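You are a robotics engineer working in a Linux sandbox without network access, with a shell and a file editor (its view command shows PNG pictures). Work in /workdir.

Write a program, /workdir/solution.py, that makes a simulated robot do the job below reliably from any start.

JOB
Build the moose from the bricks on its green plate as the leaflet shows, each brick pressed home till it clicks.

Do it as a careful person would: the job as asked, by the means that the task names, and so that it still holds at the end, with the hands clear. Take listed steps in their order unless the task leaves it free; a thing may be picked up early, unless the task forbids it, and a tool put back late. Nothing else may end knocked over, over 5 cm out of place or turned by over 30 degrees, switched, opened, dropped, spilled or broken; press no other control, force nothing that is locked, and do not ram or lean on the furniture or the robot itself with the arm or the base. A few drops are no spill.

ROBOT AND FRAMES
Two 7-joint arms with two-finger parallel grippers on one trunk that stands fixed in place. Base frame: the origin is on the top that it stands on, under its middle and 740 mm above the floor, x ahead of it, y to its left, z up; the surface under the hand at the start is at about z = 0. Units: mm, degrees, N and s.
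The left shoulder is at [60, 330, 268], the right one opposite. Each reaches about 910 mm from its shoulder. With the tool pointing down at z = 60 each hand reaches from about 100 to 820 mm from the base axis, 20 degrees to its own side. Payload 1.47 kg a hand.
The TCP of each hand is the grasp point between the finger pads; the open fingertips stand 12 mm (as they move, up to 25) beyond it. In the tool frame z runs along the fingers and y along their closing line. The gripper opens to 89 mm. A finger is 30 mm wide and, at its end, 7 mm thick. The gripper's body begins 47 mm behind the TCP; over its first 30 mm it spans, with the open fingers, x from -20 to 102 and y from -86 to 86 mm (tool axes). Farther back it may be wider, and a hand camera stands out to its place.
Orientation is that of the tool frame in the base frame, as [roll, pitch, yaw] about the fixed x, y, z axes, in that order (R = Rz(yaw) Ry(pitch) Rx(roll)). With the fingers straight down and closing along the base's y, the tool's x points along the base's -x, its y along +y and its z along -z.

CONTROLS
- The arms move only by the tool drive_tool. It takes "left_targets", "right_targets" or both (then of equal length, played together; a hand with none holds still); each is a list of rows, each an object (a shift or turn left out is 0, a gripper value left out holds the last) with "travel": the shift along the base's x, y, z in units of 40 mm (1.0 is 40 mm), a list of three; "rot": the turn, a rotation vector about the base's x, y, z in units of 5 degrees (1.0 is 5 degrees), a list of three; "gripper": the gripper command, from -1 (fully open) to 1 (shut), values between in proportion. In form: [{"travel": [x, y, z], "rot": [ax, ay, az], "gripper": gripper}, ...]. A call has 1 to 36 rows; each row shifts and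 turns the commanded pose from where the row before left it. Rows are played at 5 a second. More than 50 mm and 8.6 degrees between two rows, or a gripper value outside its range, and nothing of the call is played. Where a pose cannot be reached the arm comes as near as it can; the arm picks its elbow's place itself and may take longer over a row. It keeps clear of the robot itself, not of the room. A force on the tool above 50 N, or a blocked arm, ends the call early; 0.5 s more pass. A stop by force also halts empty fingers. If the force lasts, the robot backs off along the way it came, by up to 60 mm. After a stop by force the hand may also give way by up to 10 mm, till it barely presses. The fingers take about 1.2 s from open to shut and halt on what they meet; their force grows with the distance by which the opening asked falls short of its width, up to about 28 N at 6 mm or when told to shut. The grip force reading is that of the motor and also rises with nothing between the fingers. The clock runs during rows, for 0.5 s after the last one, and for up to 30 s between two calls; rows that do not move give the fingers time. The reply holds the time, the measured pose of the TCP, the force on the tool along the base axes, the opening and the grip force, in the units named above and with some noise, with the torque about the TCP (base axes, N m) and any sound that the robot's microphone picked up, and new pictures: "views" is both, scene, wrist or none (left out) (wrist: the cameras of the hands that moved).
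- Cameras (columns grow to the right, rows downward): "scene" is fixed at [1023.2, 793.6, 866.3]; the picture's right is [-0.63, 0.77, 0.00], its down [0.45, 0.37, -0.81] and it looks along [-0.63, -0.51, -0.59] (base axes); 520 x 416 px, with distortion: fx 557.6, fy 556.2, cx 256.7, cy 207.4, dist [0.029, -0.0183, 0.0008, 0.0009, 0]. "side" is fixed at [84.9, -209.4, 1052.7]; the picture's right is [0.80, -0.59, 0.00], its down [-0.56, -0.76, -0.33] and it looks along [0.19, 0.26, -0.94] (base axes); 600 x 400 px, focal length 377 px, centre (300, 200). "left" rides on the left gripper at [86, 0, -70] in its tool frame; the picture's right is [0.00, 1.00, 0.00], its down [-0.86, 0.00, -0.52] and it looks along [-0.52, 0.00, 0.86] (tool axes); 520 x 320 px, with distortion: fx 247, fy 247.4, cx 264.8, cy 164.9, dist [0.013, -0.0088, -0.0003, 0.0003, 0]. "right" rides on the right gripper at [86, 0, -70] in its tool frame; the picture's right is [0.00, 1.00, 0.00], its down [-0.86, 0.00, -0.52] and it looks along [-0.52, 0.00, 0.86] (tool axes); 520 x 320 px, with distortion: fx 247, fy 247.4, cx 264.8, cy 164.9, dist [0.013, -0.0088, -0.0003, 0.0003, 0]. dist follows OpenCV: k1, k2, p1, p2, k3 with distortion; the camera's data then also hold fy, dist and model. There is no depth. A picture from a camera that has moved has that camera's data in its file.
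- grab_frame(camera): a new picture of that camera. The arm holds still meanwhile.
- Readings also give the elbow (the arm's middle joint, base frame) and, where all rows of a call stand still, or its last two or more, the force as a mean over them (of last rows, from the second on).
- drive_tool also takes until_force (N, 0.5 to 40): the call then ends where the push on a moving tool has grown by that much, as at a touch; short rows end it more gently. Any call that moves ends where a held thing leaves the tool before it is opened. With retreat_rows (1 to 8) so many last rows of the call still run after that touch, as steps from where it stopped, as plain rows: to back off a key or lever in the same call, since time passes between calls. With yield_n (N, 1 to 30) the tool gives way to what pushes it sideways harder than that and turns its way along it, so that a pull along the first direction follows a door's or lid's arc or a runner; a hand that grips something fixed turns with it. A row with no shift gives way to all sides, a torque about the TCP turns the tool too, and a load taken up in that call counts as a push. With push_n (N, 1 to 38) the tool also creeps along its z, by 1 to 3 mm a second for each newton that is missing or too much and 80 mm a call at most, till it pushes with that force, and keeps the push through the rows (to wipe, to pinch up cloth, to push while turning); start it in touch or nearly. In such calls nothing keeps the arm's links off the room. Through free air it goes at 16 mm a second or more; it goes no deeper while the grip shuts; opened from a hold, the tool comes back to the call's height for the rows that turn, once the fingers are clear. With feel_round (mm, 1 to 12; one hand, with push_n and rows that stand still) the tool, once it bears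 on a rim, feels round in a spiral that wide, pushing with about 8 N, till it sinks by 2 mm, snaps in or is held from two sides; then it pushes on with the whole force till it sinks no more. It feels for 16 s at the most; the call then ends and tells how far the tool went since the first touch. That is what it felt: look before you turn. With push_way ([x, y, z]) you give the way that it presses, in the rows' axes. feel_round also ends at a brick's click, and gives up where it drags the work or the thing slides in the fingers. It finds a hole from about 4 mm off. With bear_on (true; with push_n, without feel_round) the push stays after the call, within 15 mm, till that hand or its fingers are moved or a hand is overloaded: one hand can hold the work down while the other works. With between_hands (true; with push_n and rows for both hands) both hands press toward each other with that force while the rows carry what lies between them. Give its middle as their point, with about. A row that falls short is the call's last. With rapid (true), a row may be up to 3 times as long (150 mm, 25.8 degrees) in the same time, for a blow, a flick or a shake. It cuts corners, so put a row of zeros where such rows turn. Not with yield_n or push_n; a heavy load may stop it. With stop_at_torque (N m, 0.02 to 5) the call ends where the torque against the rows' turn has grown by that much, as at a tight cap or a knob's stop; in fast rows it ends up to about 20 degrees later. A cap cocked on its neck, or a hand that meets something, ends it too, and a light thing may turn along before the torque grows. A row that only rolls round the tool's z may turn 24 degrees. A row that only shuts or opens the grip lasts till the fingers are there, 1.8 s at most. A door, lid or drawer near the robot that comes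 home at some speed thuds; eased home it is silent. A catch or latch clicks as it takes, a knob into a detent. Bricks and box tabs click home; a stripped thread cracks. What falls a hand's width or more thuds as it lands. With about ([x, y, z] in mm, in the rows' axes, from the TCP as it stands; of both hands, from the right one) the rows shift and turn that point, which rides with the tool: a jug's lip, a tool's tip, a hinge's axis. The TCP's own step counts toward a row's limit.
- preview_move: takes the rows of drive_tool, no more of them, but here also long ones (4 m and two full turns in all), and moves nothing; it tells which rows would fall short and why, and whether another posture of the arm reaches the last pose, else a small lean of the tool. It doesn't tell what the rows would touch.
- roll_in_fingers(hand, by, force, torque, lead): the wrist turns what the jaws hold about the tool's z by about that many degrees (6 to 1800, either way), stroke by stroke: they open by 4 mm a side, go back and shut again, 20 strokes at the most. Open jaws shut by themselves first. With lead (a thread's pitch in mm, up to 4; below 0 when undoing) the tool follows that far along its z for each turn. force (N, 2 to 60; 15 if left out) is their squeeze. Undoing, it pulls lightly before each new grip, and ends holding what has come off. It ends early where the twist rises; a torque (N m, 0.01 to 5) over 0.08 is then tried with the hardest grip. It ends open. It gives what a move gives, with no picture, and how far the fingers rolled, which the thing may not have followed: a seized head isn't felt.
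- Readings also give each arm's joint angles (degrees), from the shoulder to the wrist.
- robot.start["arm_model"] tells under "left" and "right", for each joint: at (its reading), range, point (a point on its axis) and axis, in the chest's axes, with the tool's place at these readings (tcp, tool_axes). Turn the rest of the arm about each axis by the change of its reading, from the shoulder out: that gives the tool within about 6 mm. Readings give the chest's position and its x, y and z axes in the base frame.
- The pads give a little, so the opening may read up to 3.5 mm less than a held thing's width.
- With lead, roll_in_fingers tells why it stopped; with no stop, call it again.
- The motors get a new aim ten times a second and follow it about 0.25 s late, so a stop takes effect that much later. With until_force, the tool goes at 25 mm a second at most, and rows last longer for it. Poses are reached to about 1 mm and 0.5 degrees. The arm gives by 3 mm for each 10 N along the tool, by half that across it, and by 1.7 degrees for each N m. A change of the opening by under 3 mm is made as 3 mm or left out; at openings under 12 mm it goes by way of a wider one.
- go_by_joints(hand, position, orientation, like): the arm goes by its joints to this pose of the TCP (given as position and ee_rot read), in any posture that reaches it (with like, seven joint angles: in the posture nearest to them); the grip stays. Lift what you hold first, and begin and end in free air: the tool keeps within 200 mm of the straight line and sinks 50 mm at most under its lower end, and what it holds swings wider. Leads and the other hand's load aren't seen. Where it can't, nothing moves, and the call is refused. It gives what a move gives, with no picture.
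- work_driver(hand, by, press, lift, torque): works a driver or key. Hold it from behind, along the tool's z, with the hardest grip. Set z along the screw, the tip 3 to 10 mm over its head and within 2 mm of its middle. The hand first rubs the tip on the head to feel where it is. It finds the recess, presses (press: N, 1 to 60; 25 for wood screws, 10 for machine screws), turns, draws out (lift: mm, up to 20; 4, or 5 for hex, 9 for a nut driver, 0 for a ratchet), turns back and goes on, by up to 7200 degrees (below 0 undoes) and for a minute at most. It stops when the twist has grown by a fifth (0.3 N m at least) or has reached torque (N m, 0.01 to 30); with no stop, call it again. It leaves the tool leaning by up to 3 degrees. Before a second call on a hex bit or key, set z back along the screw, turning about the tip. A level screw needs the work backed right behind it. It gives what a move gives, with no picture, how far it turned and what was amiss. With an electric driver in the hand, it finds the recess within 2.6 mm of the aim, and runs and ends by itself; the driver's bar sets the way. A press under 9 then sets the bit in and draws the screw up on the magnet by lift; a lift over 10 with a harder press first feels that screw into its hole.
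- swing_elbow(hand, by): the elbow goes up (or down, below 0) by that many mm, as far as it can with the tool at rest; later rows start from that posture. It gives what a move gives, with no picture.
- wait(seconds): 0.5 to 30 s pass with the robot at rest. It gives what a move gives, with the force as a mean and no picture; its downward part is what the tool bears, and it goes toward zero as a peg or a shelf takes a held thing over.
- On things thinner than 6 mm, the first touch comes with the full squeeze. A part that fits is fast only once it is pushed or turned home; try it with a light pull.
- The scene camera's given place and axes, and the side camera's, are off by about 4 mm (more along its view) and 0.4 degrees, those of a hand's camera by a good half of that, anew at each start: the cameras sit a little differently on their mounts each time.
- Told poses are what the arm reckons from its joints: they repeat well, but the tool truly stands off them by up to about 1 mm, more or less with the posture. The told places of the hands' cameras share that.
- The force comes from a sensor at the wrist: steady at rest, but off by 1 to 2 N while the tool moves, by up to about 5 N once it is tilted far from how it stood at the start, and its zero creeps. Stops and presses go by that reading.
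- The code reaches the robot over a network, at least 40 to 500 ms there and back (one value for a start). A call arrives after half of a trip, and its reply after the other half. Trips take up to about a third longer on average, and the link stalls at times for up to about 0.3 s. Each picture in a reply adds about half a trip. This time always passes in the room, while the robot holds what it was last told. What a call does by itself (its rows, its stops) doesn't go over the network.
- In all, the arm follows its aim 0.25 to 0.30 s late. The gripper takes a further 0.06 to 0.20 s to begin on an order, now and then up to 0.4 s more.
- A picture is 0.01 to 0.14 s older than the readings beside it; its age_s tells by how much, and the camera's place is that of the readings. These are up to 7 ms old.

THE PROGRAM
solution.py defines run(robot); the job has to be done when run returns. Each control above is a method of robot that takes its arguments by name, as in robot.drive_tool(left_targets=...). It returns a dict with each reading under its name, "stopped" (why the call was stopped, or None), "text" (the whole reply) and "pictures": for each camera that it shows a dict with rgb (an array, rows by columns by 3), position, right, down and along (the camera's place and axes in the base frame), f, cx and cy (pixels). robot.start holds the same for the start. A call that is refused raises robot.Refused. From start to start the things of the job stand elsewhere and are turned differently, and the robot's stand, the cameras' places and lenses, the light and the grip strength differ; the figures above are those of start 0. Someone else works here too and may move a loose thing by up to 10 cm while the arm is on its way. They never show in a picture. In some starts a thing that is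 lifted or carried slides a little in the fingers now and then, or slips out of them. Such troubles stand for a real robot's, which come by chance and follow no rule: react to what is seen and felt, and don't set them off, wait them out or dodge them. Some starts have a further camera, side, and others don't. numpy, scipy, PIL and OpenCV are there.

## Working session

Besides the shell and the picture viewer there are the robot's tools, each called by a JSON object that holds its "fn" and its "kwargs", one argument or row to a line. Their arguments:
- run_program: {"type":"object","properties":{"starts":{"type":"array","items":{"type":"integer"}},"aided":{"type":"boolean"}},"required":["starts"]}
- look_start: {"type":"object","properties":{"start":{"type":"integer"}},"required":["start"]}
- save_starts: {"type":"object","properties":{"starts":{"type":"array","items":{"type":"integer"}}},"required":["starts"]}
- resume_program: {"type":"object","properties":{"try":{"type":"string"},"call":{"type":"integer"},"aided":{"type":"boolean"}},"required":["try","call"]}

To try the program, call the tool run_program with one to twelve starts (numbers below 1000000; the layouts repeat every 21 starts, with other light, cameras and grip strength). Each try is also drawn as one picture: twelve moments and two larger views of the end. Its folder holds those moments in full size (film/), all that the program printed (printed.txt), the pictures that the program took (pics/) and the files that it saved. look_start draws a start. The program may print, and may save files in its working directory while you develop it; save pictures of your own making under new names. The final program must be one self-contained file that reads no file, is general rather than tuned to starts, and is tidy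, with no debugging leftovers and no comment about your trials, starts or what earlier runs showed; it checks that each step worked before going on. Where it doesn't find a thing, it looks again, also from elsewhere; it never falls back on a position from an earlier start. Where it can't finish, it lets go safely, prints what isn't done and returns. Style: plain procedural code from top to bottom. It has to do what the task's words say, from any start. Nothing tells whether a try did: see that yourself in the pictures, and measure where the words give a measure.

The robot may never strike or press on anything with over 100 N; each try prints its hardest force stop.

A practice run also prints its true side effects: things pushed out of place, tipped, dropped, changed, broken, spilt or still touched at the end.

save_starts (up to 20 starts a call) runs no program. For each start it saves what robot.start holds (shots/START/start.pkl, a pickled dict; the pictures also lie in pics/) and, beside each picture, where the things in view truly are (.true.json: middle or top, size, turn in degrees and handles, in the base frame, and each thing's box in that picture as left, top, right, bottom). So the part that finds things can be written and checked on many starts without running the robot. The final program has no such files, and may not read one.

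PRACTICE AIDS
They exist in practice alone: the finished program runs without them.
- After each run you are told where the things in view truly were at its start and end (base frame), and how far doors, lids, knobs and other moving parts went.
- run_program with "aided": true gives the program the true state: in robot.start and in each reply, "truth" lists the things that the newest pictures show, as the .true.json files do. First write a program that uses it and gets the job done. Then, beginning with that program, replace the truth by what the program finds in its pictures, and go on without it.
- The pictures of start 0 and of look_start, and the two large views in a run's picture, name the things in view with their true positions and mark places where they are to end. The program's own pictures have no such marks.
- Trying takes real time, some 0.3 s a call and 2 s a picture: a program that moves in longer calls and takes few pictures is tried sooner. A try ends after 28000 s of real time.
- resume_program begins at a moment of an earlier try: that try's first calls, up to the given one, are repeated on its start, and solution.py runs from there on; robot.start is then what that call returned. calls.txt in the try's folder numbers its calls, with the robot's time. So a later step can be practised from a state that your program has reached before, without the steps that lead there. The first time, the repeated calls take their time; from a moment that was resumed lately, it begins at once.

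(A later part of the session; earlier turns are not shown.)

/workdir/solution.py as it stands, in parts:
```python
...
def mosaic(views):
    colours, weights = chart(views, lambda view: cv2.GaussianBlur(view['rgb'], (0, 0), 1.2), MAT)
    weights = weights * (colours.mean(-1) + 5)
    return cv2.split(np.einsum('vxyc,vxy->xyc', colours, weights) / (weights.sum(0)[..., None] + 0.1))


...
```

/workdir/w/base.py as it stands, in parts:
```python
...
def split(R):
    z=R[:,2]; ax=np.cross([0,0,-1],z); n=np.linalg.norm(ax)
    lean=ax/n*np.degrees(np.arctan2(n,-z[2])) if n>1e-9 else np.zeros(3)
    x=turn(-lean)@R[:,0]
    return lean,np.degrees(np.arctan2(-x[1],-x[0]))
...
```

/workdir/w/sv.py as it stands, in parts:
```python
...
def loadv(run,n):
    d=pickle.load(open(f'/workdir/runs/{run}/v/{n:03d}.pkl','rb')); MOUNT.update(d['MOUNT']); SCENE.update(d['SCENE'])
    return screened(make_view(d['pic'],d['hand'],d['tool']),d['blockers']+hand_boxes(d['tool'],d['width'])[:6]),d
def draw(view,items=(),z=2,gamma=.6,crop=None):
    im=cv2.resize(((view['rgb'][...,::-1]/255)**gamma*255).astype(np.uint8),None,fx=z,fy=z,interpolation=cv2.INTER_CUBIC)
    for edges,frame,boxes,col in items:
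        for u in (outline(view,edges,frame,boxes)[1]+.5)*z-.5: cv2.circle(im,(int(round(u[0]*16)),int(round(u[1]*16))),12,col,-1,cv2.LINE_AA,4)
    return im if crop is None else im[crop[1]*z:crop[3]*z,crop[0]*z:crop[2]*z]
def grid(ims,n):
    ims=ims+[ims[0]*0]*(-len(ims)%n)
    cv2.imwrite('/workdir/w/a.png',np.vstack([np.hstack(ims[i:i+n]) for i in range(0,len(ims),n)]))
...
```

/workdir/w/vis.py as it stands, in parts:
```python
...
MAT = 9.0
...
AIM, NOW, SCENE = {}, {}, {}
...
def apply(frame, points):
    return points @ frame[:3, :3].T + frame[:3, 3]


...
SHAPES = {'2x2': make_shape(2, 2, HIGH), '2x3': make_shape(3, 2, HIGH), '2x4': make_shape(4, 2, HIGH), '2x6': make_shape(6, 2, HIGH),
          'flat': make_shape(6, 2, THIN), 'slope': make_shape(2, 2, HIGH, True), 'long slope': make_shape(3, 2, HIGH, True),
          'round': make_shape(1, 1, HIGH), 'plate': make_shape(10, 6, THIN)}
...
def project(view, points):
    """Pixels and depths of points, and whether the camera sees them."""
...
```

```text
truly, at the start (base frame, mm): green base plate middle [348.0, 27.0, 14.0], turned 91.0 degrees; grey two-by-two brick middle [253.0, -69.0, 21.0], turned 126.0 degrees; grey two-by-two brick middle [244.0, 5.0, 21.0], turned -22.0 degrees; white two-by-two brick middle [435.0, -153.0, 21.0], turned 49.0 degrees; brown two-by-two brick middle [400.0, 149.0, 21.0], turned -160.0 degrees; brown two-by-two brick middle [50.0, -113.0, 12.0], turned 3.0 degrees; white two-by-two brick middle [427.0, 457.0, 21.0], turned -146.0 degrees; brown two-by-six brick middle [180.0, 396.0, 18.0], turned -55.0 degrees; yellow two-by-two brick middle [76.0, 106.0, 12.0], turned 126.0 degrees; brown two-by-three brick middle [293.0, 390.0, 21.0], turned 178.0 degrees; brown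 two-by-four brick middle [148.0, -251.0, 12.0], turned -15.0 degrees; brown two-by-two sloped brick middle [441.0, 301.0, 21.0], turned -122.0 degrees; brown two-by-four brick middle [358.0, -201.0, 21.0], turned 93.0 degrees; brown two-by-two brick middle [150.0, 150.0, 12.0], turned -140.0 degrees; black two-by-three sloped brick middle [382.0, -305.0, 21.0], turned -119.0 degrees; beige two-by-six building plate middle [150.0, -75.0, 5.0], turned -108.0 degrees
truly, at the end (base frame, mm): green base plate middle [344.0, 26.0, 14.0], turned 92.0 degrees; grey two-by-two brick middle [438.0, 11.0, 21.0], turned 100.0 degrees; grey two-by-two brick middle [360.0, 91.0, 35.0], turned 135.0 degrees; white two-by-two brick middle [435.0, -153.0, 21.0], turned 49.0 degrees; brown two-by-two brick middle [359.0, 42.0, 27.0], turned -178.0 degrees; brown two-by-two brick middle [50.0, -113.0, 12.0], turned 3.0 degrees; white two-by-two brick middle [284.0, 207.0, 21.0], turned 96.0 degrees; brown two-by-six brick middle [180.0, 396.0, 18.0], turned -55.0 degrees; yellow two-by-two brick middle [76.0, 106.0, 12.0], turned 126.0 degrees; brown two-by-three brick middle [341.0, 64.0, 63.0], turned 122.0 degrees; brown two-by-four brick middle [148.0, -251.0, 12.0], turned -15.0 degrees; brown two-by-two sloped brick middle [352.0, 199.0, 21.0], turned -133.0 degrees; brown two-by-four brick middle [326.0, -99.0, 21.0], turned 22.0 degrees; brown two-by-two brick middle [150.0, 150.0, 12.0], turned -140.0 degrees; black two-by-three sloped brick middle [382.0, -305.0, 21.0], turned -118.0 degrees; beige two-by-six building plate middle [359.0, 42.0, 40.0], turned 2.0 degrees
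seen [-0.2 0.1 -0.1 0. -0. -1.1] 0.48 24 v50 True []
  load [-0.3 0.1 -0.2 0. 0.2 -0. ] 0.49
  model [-3.6 -1. -0.3 0.1 -0.2 0.9] 0.43 [0.47 0.11 0.09 0.23 0.16] v51 err [0.3, -0.0, 0.0] -0.5
  push 4.0/7(0.01) from [-0.3 -0.2] drift [0.7 1. ] [0.9 1.6]
   ['heard: pop']
  load [ 0.3 -0.1 -0.1 -0. 0.7 -0. ] 0.38
  model [ 0.5 -0.2 -0.2 0.1 0. -0.3] 0.50 [0.51 0.2 0.12 0.28 0.21] v52 err [0.8, -0.2, 0.1] -0.8
  bearing [0.4 2.2 4.2 0.2 0.1 0.3] [-0.1 -0. -0.2 0. 0. -0. ]
  push 2.6/4(-0.00) 0.2/4(-0.01) from [-0. -0.1] drift [-0.5 0.5] [ 0.3 -0.2]
  unwind left [137.8, -18.4, -96.3, 131.3, -24.5, 49.0, 28.7]
  model [-0.7 -0.1 -0.1 0.1 0.3 0.4] 0.43 [0.46 0.13 0.14 0.16 0.12] v53 err [0.2, -0.4, 0.2] -0.4
  push 0.5/4(-0.02) 0.0/13(0.07) CLICK from [-0.5 -0.7] drift [0.3 0.4] [-2.6 1.9]
5 beige round [226. 172. 9.] left -1.3 t 358.5 694
  seen [-0.1 0.1 0. -0. -0. -0.6] 0.57 28 v54 False ['round 28', 'long slope 13']
  shut 15.6 19.9 [ 0.4 -0.2 0.2]
  load [-0.4 0.2 -0.2 0. 0.4 -0. ] 0.39
  model [-0.3 -0. 0.2 -0.2 -0. 0.2] 0.40 [0.42 0.05 0.09 0.12 0.12] v55 err [-0.1, -0.4, 0.5] -0.3
  push 2.9/4(-0.03) 1.2/4(-0.03) from [-0.2 0.3] drift [-0.2 0.2] [ 0.3 -0.7]
  model [-0.1 0.1 0.4 -0.2 -0.1 0.1] 0.42 [0.41 0.03 0.08 0.07 0.09] v56 err [-0.2, -0.3, 0.7] -0.1
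  push 0.5/5(0.06) -0.4/10(0.08) CLICK -1.1/15(0.15) CLICK from [-0.4 -0.3] drift [-0.3 0.4] [-1.9 1.6]
MINI 6 6 393.0
  seen [ 0.6 0.1 0. -0. 0. 0.3] 0.23 26 v57 err [0.5, -0.0, -0.3] -0.1 False ['2x2 26', '2x3 13']
  shut 31.6 16.8 [ 0.4 -0.1 0.1]
DROP 2x2 model True [338. 46. 131.] views 58 61 448.8
  seen [-0.6 0.1 -0.5 -0. 0. -0. ] 0.45 85 v61 err [-0.3, -0.2, -0.8] 0.0 False ['2x4 85', '2x6 63']
DROP 2x4 lean True [ 335. -166. 101.] views 62 65 482.9
  seen [-0.4 0.1 0. -0. 0. 0.2] 0.29 26 v65 err [-0.2, -0.2, -0.3] -0.7 False ['slope 26', 'long slope 17']
DROP slope lean True [344. 217. 91.] views 66 69 519.8
  seen [-0.3 0. -0.1 -0. -0. 0.4] 0.47 54 v69 err [0.4, 0.1, -0.4] -0.0 False ['2x2 54', '2x2 54']
  unwind left [-116.8, -16.0, 114.0, 133.6, 37.5, 84.8, 14.3]
DROP 2x2 lean True [330. 217. 90.] views 70 73 559.2
  seen [-0.1 0. 0. 0. -0. -0.4] 0.17 19 v73 err [0.4, -0.1, -0.3] -0.1 False ['2x2 19', '2x3 9']
   ['heard: thud']
DROP 2x2 plate True [391. -8. 129.] views 74 77 616.9
  seen [-0.1 -0.3 -0.3 -0. -0. 0.5] 0.44 60 v77 err [0.3, -0.1, -0.6] 0.7 False ['2x3 61', '2x4 45']
DROP 2x3 model True [355. 53. 129.] views 78 81 658.9
END built 6 joints 6 clock 665.5 real 1000 cpu 68 MB 260

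start 13: the program ran to its end; ended at 800 s after 422 calls; force stops 0; side effects: none; picture: runs/017_start13/film.png
truly, at the start (base frame, mm): green base plate middle [348.0, -73.0, 14.0], turned 91.0 degrees; grey two-by-two brick middle [106.0, 53.0, 12.0], turned -55.0 degrees; grey two-by-two brick middle [254.0, -345.0, 21.0], turned -18.0 degrees; white two-by-two brick middle [375.0, -225.0, 21.0], turned 6.0 degrees; brown two-by-two brick middle [406.0, 56.0, 21.0], turned 108.0 degrees; brown two-by-two brick middle [280.0, -417.0, 21.0], turned 159.0 degrees; white two-by-two brick middle [448.0, 175.0, 21.0], turned 98.0 degrees; brown two-by-six brick middle [26.0, 209.0, 12.0], turned 6.0 degrees; yellow two-by-two brick middle [217.0, -136.0, 21.0], turned 90.0 degrees; brown two-by-three brick middle [349.0, 317.0, 21.0], turned -52.0 degrees; brown two-by-four brick middle [76.0, -152.0, 12.0], turned 24.0 degrees; brown two-by-two sloped brick middle [417.0, 324.0, 21.0], turned 57.0 degrees; brown two-by-four brick middle [456.0, -334.0, 21.0], turned 177.0 degrees; brown two-by-two brick middle [157.0, 144.0, 12.0], turned 163.0 degrees; black two-by-three sloped brick middle [423.0, -412.0, 21.0], turned 103.0 degrees; beige two-by-six building plate middle [193.0, -73.0, 13.0], turned 156.0 degrees
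truly, at the end (base frame, mm): green base plate middle [348.0, -74.0, 14.0], turned 92.0 degrees; grey two-by-two brick middle [106.0, 53.0, 12.0], turned -55.0 degrees; grey two-by-two brick middle [304.0, -293.0, 21.0], turned 18.0 degrees; white two-by-two brick middle [453.0, 18.0, 25.0], turned -25.0 degrees; brown two-by-two brick middle [363.0, -58.0, 27.0], turned 92.0 degrees; brown two-by-two brick middle [280.0, -417.0, 21.0], turned 159.0 degrees; white two-by-two brick middle [448.0, 175.0, 21.0], turned 98.0 degrees; brown two-by-six brick middle [26.0, 209.0, 12.0], turned 6.0 degrees; yellow two-by-two brick middle [306.0, -194.0, 25.0], turned -62.0 degrees; brown two-by-three brick middle [486.0, -140.0, 21.0], turned -3.0 degrees; brown two-by-four brick middle [76.0, -152.0, 12.0], turned 24.0 degrees; brown two-by-two sloped brick middle [417.0, 324.0, 21.0], turned 57.0 degrees; brown two-by-four brick middle [366.0, -255.0, 21.0], turned 154.0 degrees; brown two-by-two brick middle [157.0, 144.0, 12.0], turned 163.0 degrees; black two-by-three sloped brick middle [423.0, -412.0, 21.0], turned 103.0 degrees; beige two-by-six building plate middle [363.0, -58.0, 40.0], turned -178.0 degrees

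  load [-0.5 0.2 -0. 0. 0.4 -0. ] 0.48
  model [-1.2 0. -0.1 -0. -0.2 -0.5] 0.43 [0.46 0.13 0.12 0.13 0.1 ] v64 err [-1.2, -0.1, 0.2] 0.5
  push 2.5/4(-0.01) -0.0/3(-0.01) from [0.2 0.1] drift [-0.7 0.4] [0.2 0.1]
5 beige round [334. 370. 0.] None t 444.9 755
  unwind left [160.4, -58.7, -93.2, 111.3, -61.4, 76.6, 28.9]
  move round left [279 10 29 70 0 0 0] 0 [350. 107. 38.] 454.1
  seen [ 0.1 0.4 -0.1 -0. 0. 2.3] 0.19 9 v65 True []
  stopped left stopped in row 5 (left hand): the force on the tool changed by as much as was asked; the c [ 0.1 -0.3 5.2 0. 0.2 -0.3]
  loose 13 [('round', [334, 370, 0], 1.0, 0.32), ('round', [208, 359, 8], 0.0, 0.11)] missing []
5 beige round [334. 370. 0.] None t 481.5 789
  move round left [279 9 29 71 0 0 0] 0 [350. 107. 38.] 481.5
  seen [-0. 0.8 -0.1 -0. 0. 2. ] 0.13 6 v69 True []
  stopped left stopped in row 5 (left hand): the force on the tool changed by as much as was asked; the c [ 0.3 -0.2 5.1 -0.1 -0.1 -0.3]
  loose 13 [('round', [334, 370, 0], 1.0, 0.3), ('round', [208, 359, 4], -0.02, 0.09)] missing []
5 beige round [334. 370. 0.] None t 512.2 818
  move round left [279 10 29 70 0 0 0] 0 [350. 107. 38.] 512.2
  seen [ 0.2 0.6 -0.1 0. 0. 2. ] 0.23 11 v73 True []
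  stopped left stopped in row 5 (left hand): the force on the tool changed by as much as was asked; the c [-0.4 0.2 5.1 -0.2 0. 0.1]
  loose 13 [('round', [334, 370, 0], 1.0, 0.33)] missing []
MINI 5 5 542.8
  seen [-0.3 -0.5 -0.1 -0. 0. -0.2] 0.52 59 v77 err [-0.3, -0.3, -0.4] 0.5 False ['2x2 60', '2x3 37']
DROP 2x2 model True [342. -43. 131.] views 78 81 603.6
  seen [-0.8 -0.9 -0.3 -0. -0.1 0. ] 0.38 69 v81 err [-0.4, -0.5, -0.6] 0.2 False ['2x4 69', '2x6 41']
DROP 2x4 lean True [ 382. -269. 101.] views 82 85 640.5
  seen [ 0.3 -0.4 -0.2 0. -0. 1.5] 0.43 41 v85 err [0.1, -0.4, -0.5] 1.0 False ['slope 56', 'slope 42']
  loose 11 [('slope', [417, 324, 9], 1.0, 0.44), ('long slope', [502, 374, 3], 0.93, 0.07)] missing []
  seen [-0.2 -0.2 -0.1 -0. 0. 0.2] 0.44 48 v89 err [-0.2, 0.5, -0.4] -0.9 False ['2x2 48', '2x3 37']
DROP 2x2 lean True [ 339. -264. 88.] views 90 93 712.1
  seen [ 0. 0.3 -0. 0. -0. 0.2] 0.38 42 v93 err [-0.1, 0.2, -0.3] 0.2 False ['2x2 42', '2x6 34']
   ['heard: thud']
DROP 2x2 plate True [ 310. -150. 129.] views 94 97 746.7
  seen [ 0.1 0.1 -0.3 0. -0. 0.8] 0.54 79 v97 err [-0.1, -0.3, -0.6] 0.4 False ['2x3 77', '2x3 60']
DROP 2x3 model True [342. -79. 130.] views 98 101 794.0
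END built 5 joints 5 clock 799.7 real 1088 cpu 99 MB 262
```

```bash
cd /workdir; for s in 2 3 5 7 13; do echo == $s; grep -E "^[0-5] b|push|stopped|heard" runs/017_start$s/printed.txt | cut -c1-150 | sed 's/ from .*//' | head -32; done; cd w; cat > t17.py <<'EOF'
from sv import *
ims=[]
for a in sys.argv[1:]:
    run,n=a.split(':'); v,d=loadv(run,int(n))
    im=draw(v,[(SHAPES[t['shape']]['edges'],t['pose'],(),(0,0,255)) for t in SCENE['loose']][:0],z=2)
    f,h=SCENE['mat']
    P=np.array([(x,y*h[1],z) for x in np.arange(-h[0],h[0],4) for y in (-1,1) for z in (MAT,)]+[(x*h[0],y,z) for y in np.arange(-h[1],h[1],4) for x in (-1,1) for z in (MAT,)])
    px,_,seen=project(v,apply(f,P))
    for u in px[seen]: cv2.circle(im,(int(u[0]*2+.5),int(u[1]*2+.5)),1,(0,0,255),-1)
    ims.append(im[40:560,200:880])
grid(ims,2)
EOF
python3 t17.py 017_start8:43 017_start11:43 017_start13:65 017_start5:64
```

```text
== 2
0 brown 2x2 [ 209. -237. 9.] right 1.0 t 151.1 358
  push 2.6/8 0.1/8 CLICK
1 beige flat [ 237. -351. 9.] right -0.2 t 194.4 423
  push 4.4/13 4.3/17 4.3/25
  push 1.6/7
  push 1.8/7(-0.04) 0.0/10(-0.01) CLICK
2 beige slope [ 67. -157. 0.] right 2.8 t 263.9 551
   ['heard: pop']
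  push 2.5/7(-0.03) 0.9/9(-0.03) POP
  push 1.0/5(0.13) 0.2/10(0.15) CLICK
3 beige slope [419. 236. 9.] left -1.8 t 332.9 638
   ['heard: pop']
  push 0.6/8(0.03) POP
  push 1.4/6(-0.07) CLICK 0.7/12(0.01) -0.1/15(0.01) -1.2/21(0.15) CLICK -1.7/26(0.15) CLICK
4 beige round [157. 25. 0.] left -1.8 t 376.7 727
4 beige round [221. 97. 9.] right -1.4 t 407.0 762
4 beige round [158. 26. 0.] right -1.1 t 453.4 805
   ['heard: pop']
  push 4.2/6(-0.02) 3.6/6(-0.09) POP
  push 2.5/4(-0.03) 0.5/4(-0.06)
  push 0.7/4(-0.02) 0.2/11(0.06) CLICK
5 beige round [221. 97. 9.] right -1.5 t 507.4 892
  push 1.8/3(0.05) 0.5/4(0.05)
   ['heard: click, click']
  push 0.3/4(-0.01) -0.6/10(0.03) CLICK, CLICK
== 3
0 brown 2x2 [451. 28. 9.] left -1.5 t 134.6 347
  push 1.3/8 0.5/15 CLICK
1 beige flat [ 335. -262. 9.] right 0.1 t 165.3 397
  push 5.8/11 5.7/17 5.1/21 5.0/22 4.8/25
  push 2.7/7 0.0/8
  push -0.0/4(-0.01) CLICK
2 beige slope [400. 407. 9.] left 1.8 t 218.5 505
   ['heard: pop']
  push 1.9/8(0.06) POP
   ['heard: pop']
  push 0.3/6(0.08) CLICK -0.2/13(0.12) CLICK
3 beige slope [288. 254. 9.] left 1.1 t 254.3 563
   ['heard: pop']
  push 2.5/9(0.00) POP
  push 2.3/8(0.06) CLICK 1.6/12(0.10) 0.1/16(0.05) -0.9/20(0.21) CLICK -1.4/28(0.28) CLICK
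4 beige round [127. 451. 0.] None t 291.1 635
4 beige round [255. 305. 9.] left -1.5 t 310.8 660
  push 1.7/3(-0.04) -0.2/3(-0.01) CLICK
5 beige round [96. 77. 0.] right 0.6 t 339.5 702
  push 2.7/4(0.00) 1.5/3(-0.03)
  push 0.4/4(0.12) -0.4/7(0.01) CLICK
   ['heard: thud']
  stopped left stopped in row 19 (left hand): the arm was blocked (hand on something outside); the comman [10.5 -2.5 88.7 -0.1 -3. 0.3]
   ['the left wrist leant on something, up to 7 N', 'heard: thud', 'hardest press of base, trunk or arm so far: 52 N', 'stops so far: 1']
   ['heard: thud', 'hardest press of base, trunk or arm so far: 52 N', 'stops so far: 1']
== 5
0 brown 2x2 [278. 137. 9.] right -1.4 t 96.0 337
  push 1.7/8 CLICK
1 beige flat [ 288. -415. 9.] right -1.1 t 158.2 381
  push 2.9/9 0.3/10 CLICK
2 beige slope [388. 245. 9.] left -0.7 t 186.0 428
2 beige slope [ 100. -105. 0.] left 0.5 t 212.5 462
   ['heard: pop, pop']
  push 2.8/7(0.03) 0.6/9(-0.05) POP, POP
   ['heard: pop, click, click']
  push 1.3/6(0.07) CLICK 0.5/11(0.09) POP, CLICK, CLICK
3 beige slope [456. 295. 9.] left 1.3 t 252.3 513
   ['heard: pop']
  push 2.8/9(0.03) 0.9/7(0.00) POP
  push 2.5/8(0.09) 1.8/12(0.08) CLICK 0.4/15(0.07) -0.3/20(0.36) CLICK -0.8/26(0.44) -1.2/32(0.46) -1.5/36(0.34) CLICK
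4 beige round [113. 145. 0.] right -0.5 t 295.4 592
  push 2.1/3(0.00) -0.1/3(0.02) CLICK
5 beige round [189. 73. 0.] right -1.6 t 319.2 623
  stopped right stopped in row 5 (right hand): the force on the tool changed by as much as was asked; the  [-0.1 0.2 1.6 0. -0. 0.1]
5 beige round [189. 73. 0.] right -1.6 t 357.4 668
  stopped right stopped in row 5 (right hand): the force on the tool changed by as much as was asked; the  [0.5 0.5 1.6 0. 0. 0.2]
5 beige round [189. 73. 0.] right -1.6 t 400.5 713
  stopped right stopped in row 5 (right hand): the force on the tool changed by as much as was asked; the  [-0.6 0.4 1.5 -0. -0.1 -0.1]
5 beige round [189. 73. 0.] right -1.6 t 444.2 757
  stopped right stopped in row 5 (right hand): the force on the tool changed by as much as was asked; the  [0.5 0.5 1.7 0. 0.1 0.1]
5 beige round [189. 72. 0.] None t 487.5 795
  stopped right stopped in row 5 (right hand): the force on the tool changed by as much as was asked; the  [ 0.2 0.5 4.8 -0.2 -0.1 -0.2]
5 beige round [189. 73. 0.] right -1.6 t 530.2 841
  stopped right stopped in row 5 (right hand): the force on the tool changed by as much as was asked; the  [-0.2 0.1 1.8 0. -0.1 -0.1]
  stopped right stopped in row 3 (right hand): the force on the tool changed by as much as was asked; the  [ 4.2 -3.3 20.1 0.2 0.2 -0.1]
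   ['heard: thud']
== 7
0 brown 2x2 [400. 149. 9.] left -2.1 t 138.6 346
  push 1.7/8 0.4/13 CLICK
1 beige flat [149. -75. 0.] left -1.5 t 162.8 386
  push 2.7/9 0.2/9 CLICK
2 beige slope [379. 379. 9.] left -2.5 t 185.1 425
   ['heard: pop, pop']
  push 2.7/7(0.12) 1.1/9(0.03) POP, POP
   ['heard: pop, click, click']
  push 0.8/5(0.06) CLICK 0.2/10(0.10) POP, CLICK, CLICK
3 beige slope [ 288. -258. 9.] right 0.3 t 222.5 484
   ['heard: pop']
  push 3.2/8(0.01) 0.6/8(0.00) POP
   ['heard: click, click']
  push 2.0/7(0.07) CLICK 1.6/12(0.20) 0.2/15(0.14) -1.1/19(0.13) CLICK, CLICK
4 beige round [249. 436. 9.] left -0.6 t 272.1 572
4 beige round [223. 421. 9.] left -0.9 t 300.3 617
  push 4.0/7(0.01)
   ['heard: pop']
  push 2.6/4(-0.00) 0.2/4(-0.01)
  push 0.5/4(-0.02) 0.0/13(0.07) CLICK
5 beige round [226. 172. 9.] left -1.3 t 358.5 694
  push 2.9/4(-0.03) 1.2/4(-0.03)
  push 0.5/5(0.06) -0.4/10(0.08) CLICK -1.1/15(0.15) CLICK
   ['heard: thud']
== 13
0 brown 2x2 [405. 55. 9.] right -2.0 t 107.4 324
  push 4.2/17 0.4/12 0.1/19 CLICK
1 beige flat [193. -73. 7.] right -0.6 t 162.8 367
  push 3.8/14 3.3/20 2.5/26
  push 2.0/9(-0.02) -0.3/13(0.03) CLICK
2 beige slope [255. 50. 9.] left -0.5 t 205.2 439
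   ['heard: pop']
  push 2.5/7(0.04) -0.9/7(-0.03) POP
  push 0.3/4(0.05) -0.0/9(0.11) CLICK
3 beige slope [412. 270. 9.] left -2.3 t 244.1 498
   ['heard: pop']
  push 2.6/8(0.03) 0.2/8(0.02) POP
  push 1.2/6(-0.05) CLICK 0.7/10(-0.04) -0.2/14(-0.03) -1.1/20(0.07) CLICK -1.6/25(0.11) -2.3/28(0.06) CLICK
4 beige round [334. 370. 0.] None t 287.0 582
4 beige round [334. 370. 0.] None t 313.1 610
  stopped left stopped in row 5 (left hand): the force on the tool changed by as much as was asked; the c [ 0.5 0.4 4.9 -0.1 0.1 0. ]
4 beige round [334. 370. 0.] None t 347.9 646
  stopped left stopped in row 5 (left hand): the force on the tool changed by as much as was asked; the c [ 0.2 -0.2 5.2 0.1 -0. 0.2]
4 beige round [334. 370. 0.] None t 379.9 679
  stopped left stopped in row 5 (left hand): the force on the tool changed by as much as was asked; the c [-0.6 -0.4 5.2 -0.2 0.1 -0.2]
4 beige round [236. 353. 9.] left -0.3 t 412.2 718
  push 2.5/4(-0.01) -0.0/3(-0.01)
5 beige round [334. 370. 0.] None t 444.9 755
  stopped left stopped in row 5 (left hand): the force on the tool changed by as much as was asked; the c [ 0.1 -0.3 5.2 0. 0.2 -0.3]
5 beige round [334. 370. 0.] None t 481.5 789
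  stopped left stopped in row 5 (left hand): the force on the tool changed by as much as was asked; the c [ 0.3 -0.2 5.1 -0.1 -0.1 -0.3]
5 beige round [334. 370. 0.] None t 512.2 818
  stopped left stopped in row 5 (left hand): the force on the tool changed by as much as was asked; the c [-0.4 0.2 5.1 -0.2 0. 0.1]
   ['heard: thud']
```

View /workdir/w/a.png

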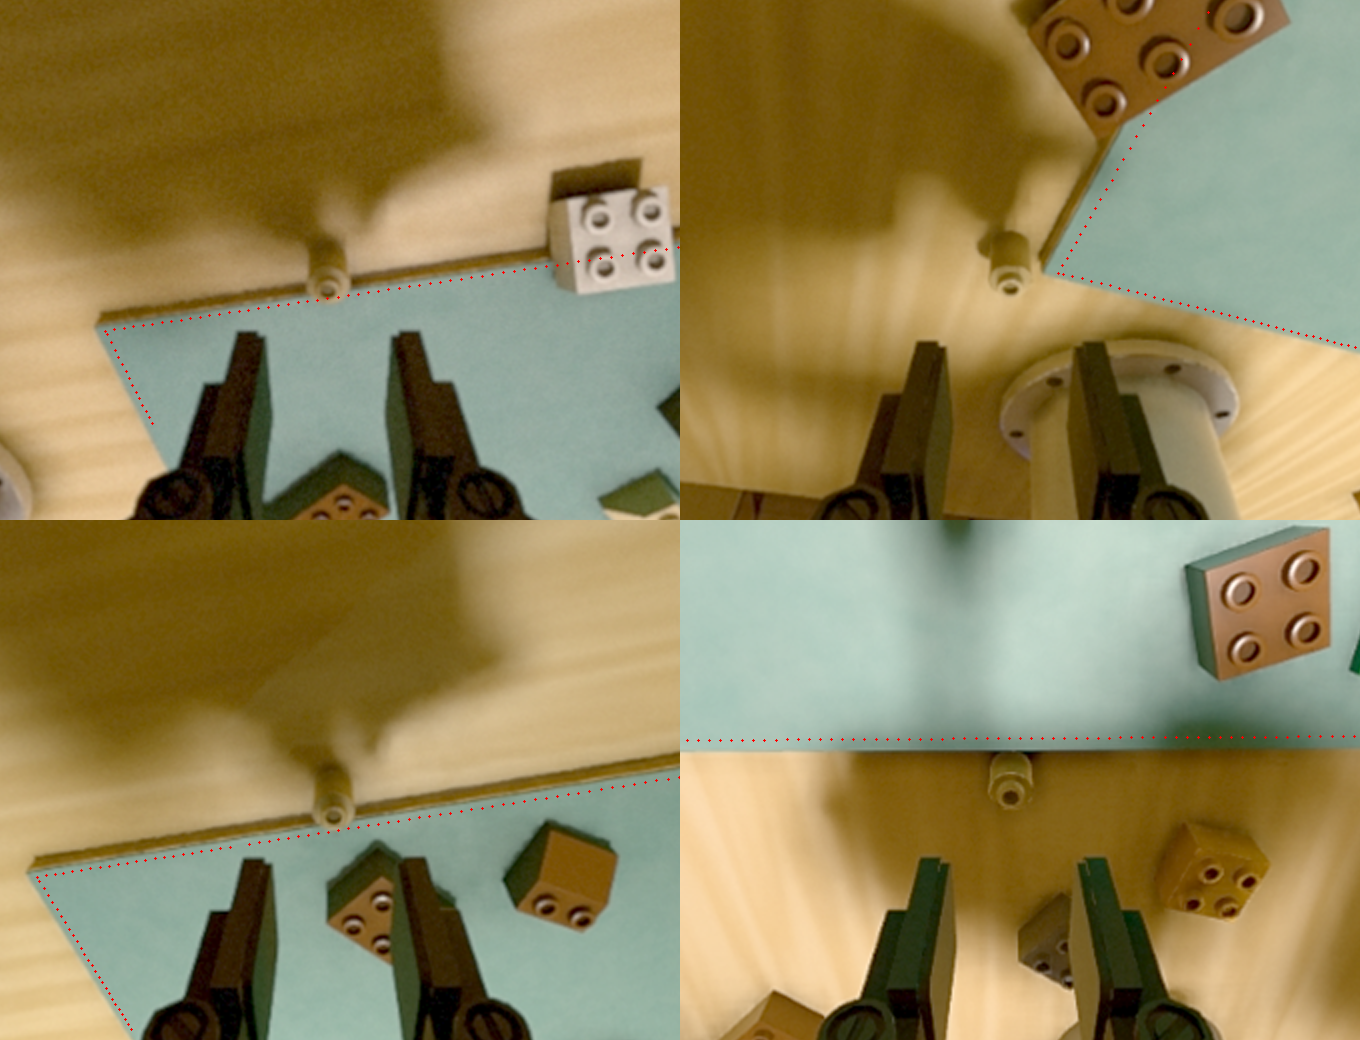

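```bash
cd /workdir/w; cat > t18.py <<'EOF'
from sv import *
import solution as S, glob
S.AREA=((-260,-860),(620,860))
ims=[]
for run in sys.argv[1:]:
    n=len(glob.glob(f'/workdir/runs/{run}/v/*.pkl'))
    vs=[loadv(run,k)[0] for k in (list(range(28))+list(range(38,n)) if run.endswith('10') else range(28))]; loadv(run,n-1)
    r,g,b=mosaic(vs); im=((np.dstack([b,g,r])/255)**.6*255).astype(np.uint8)[::-1,::-1]
    im=cv2.resize(im,None,fx=2,fy=2)
    for x in (-200,-100,0): cv2.line(im,(0,(620-x)//2),(20,(620-x)//2),(0,0,255))
    ims.append(im)
ims+= [cv2.resize(cv2.imread(f'/workdir/shots/{s}/pics/000_scene.png') if glob.glob(f'/workdir/shots/{s}/pics/000_scene.png') else cv2.imread(glob.glob(f'/workdir/runs/017_start{s}/film/*')[0]),ims[0].shape[1::-1]) for s in (10,20)]
grid(ims,2)
EOF
python3 t18.py 017_start10 017_start20; ls /workdir/shots/10 /workdir/runs/017_start10/film
```

```text
/workdir/runs/017_start10/film:
00_0s.png
01_13s.png
02_28s.png
03_39s.png
04_54s.png
05_71s.png
06_86s.png
07_124s.png
08_143s.png
09_163s.png
10_188s.png
11_201s.png

/workdir/shots/10:
pics
start.pkl
```

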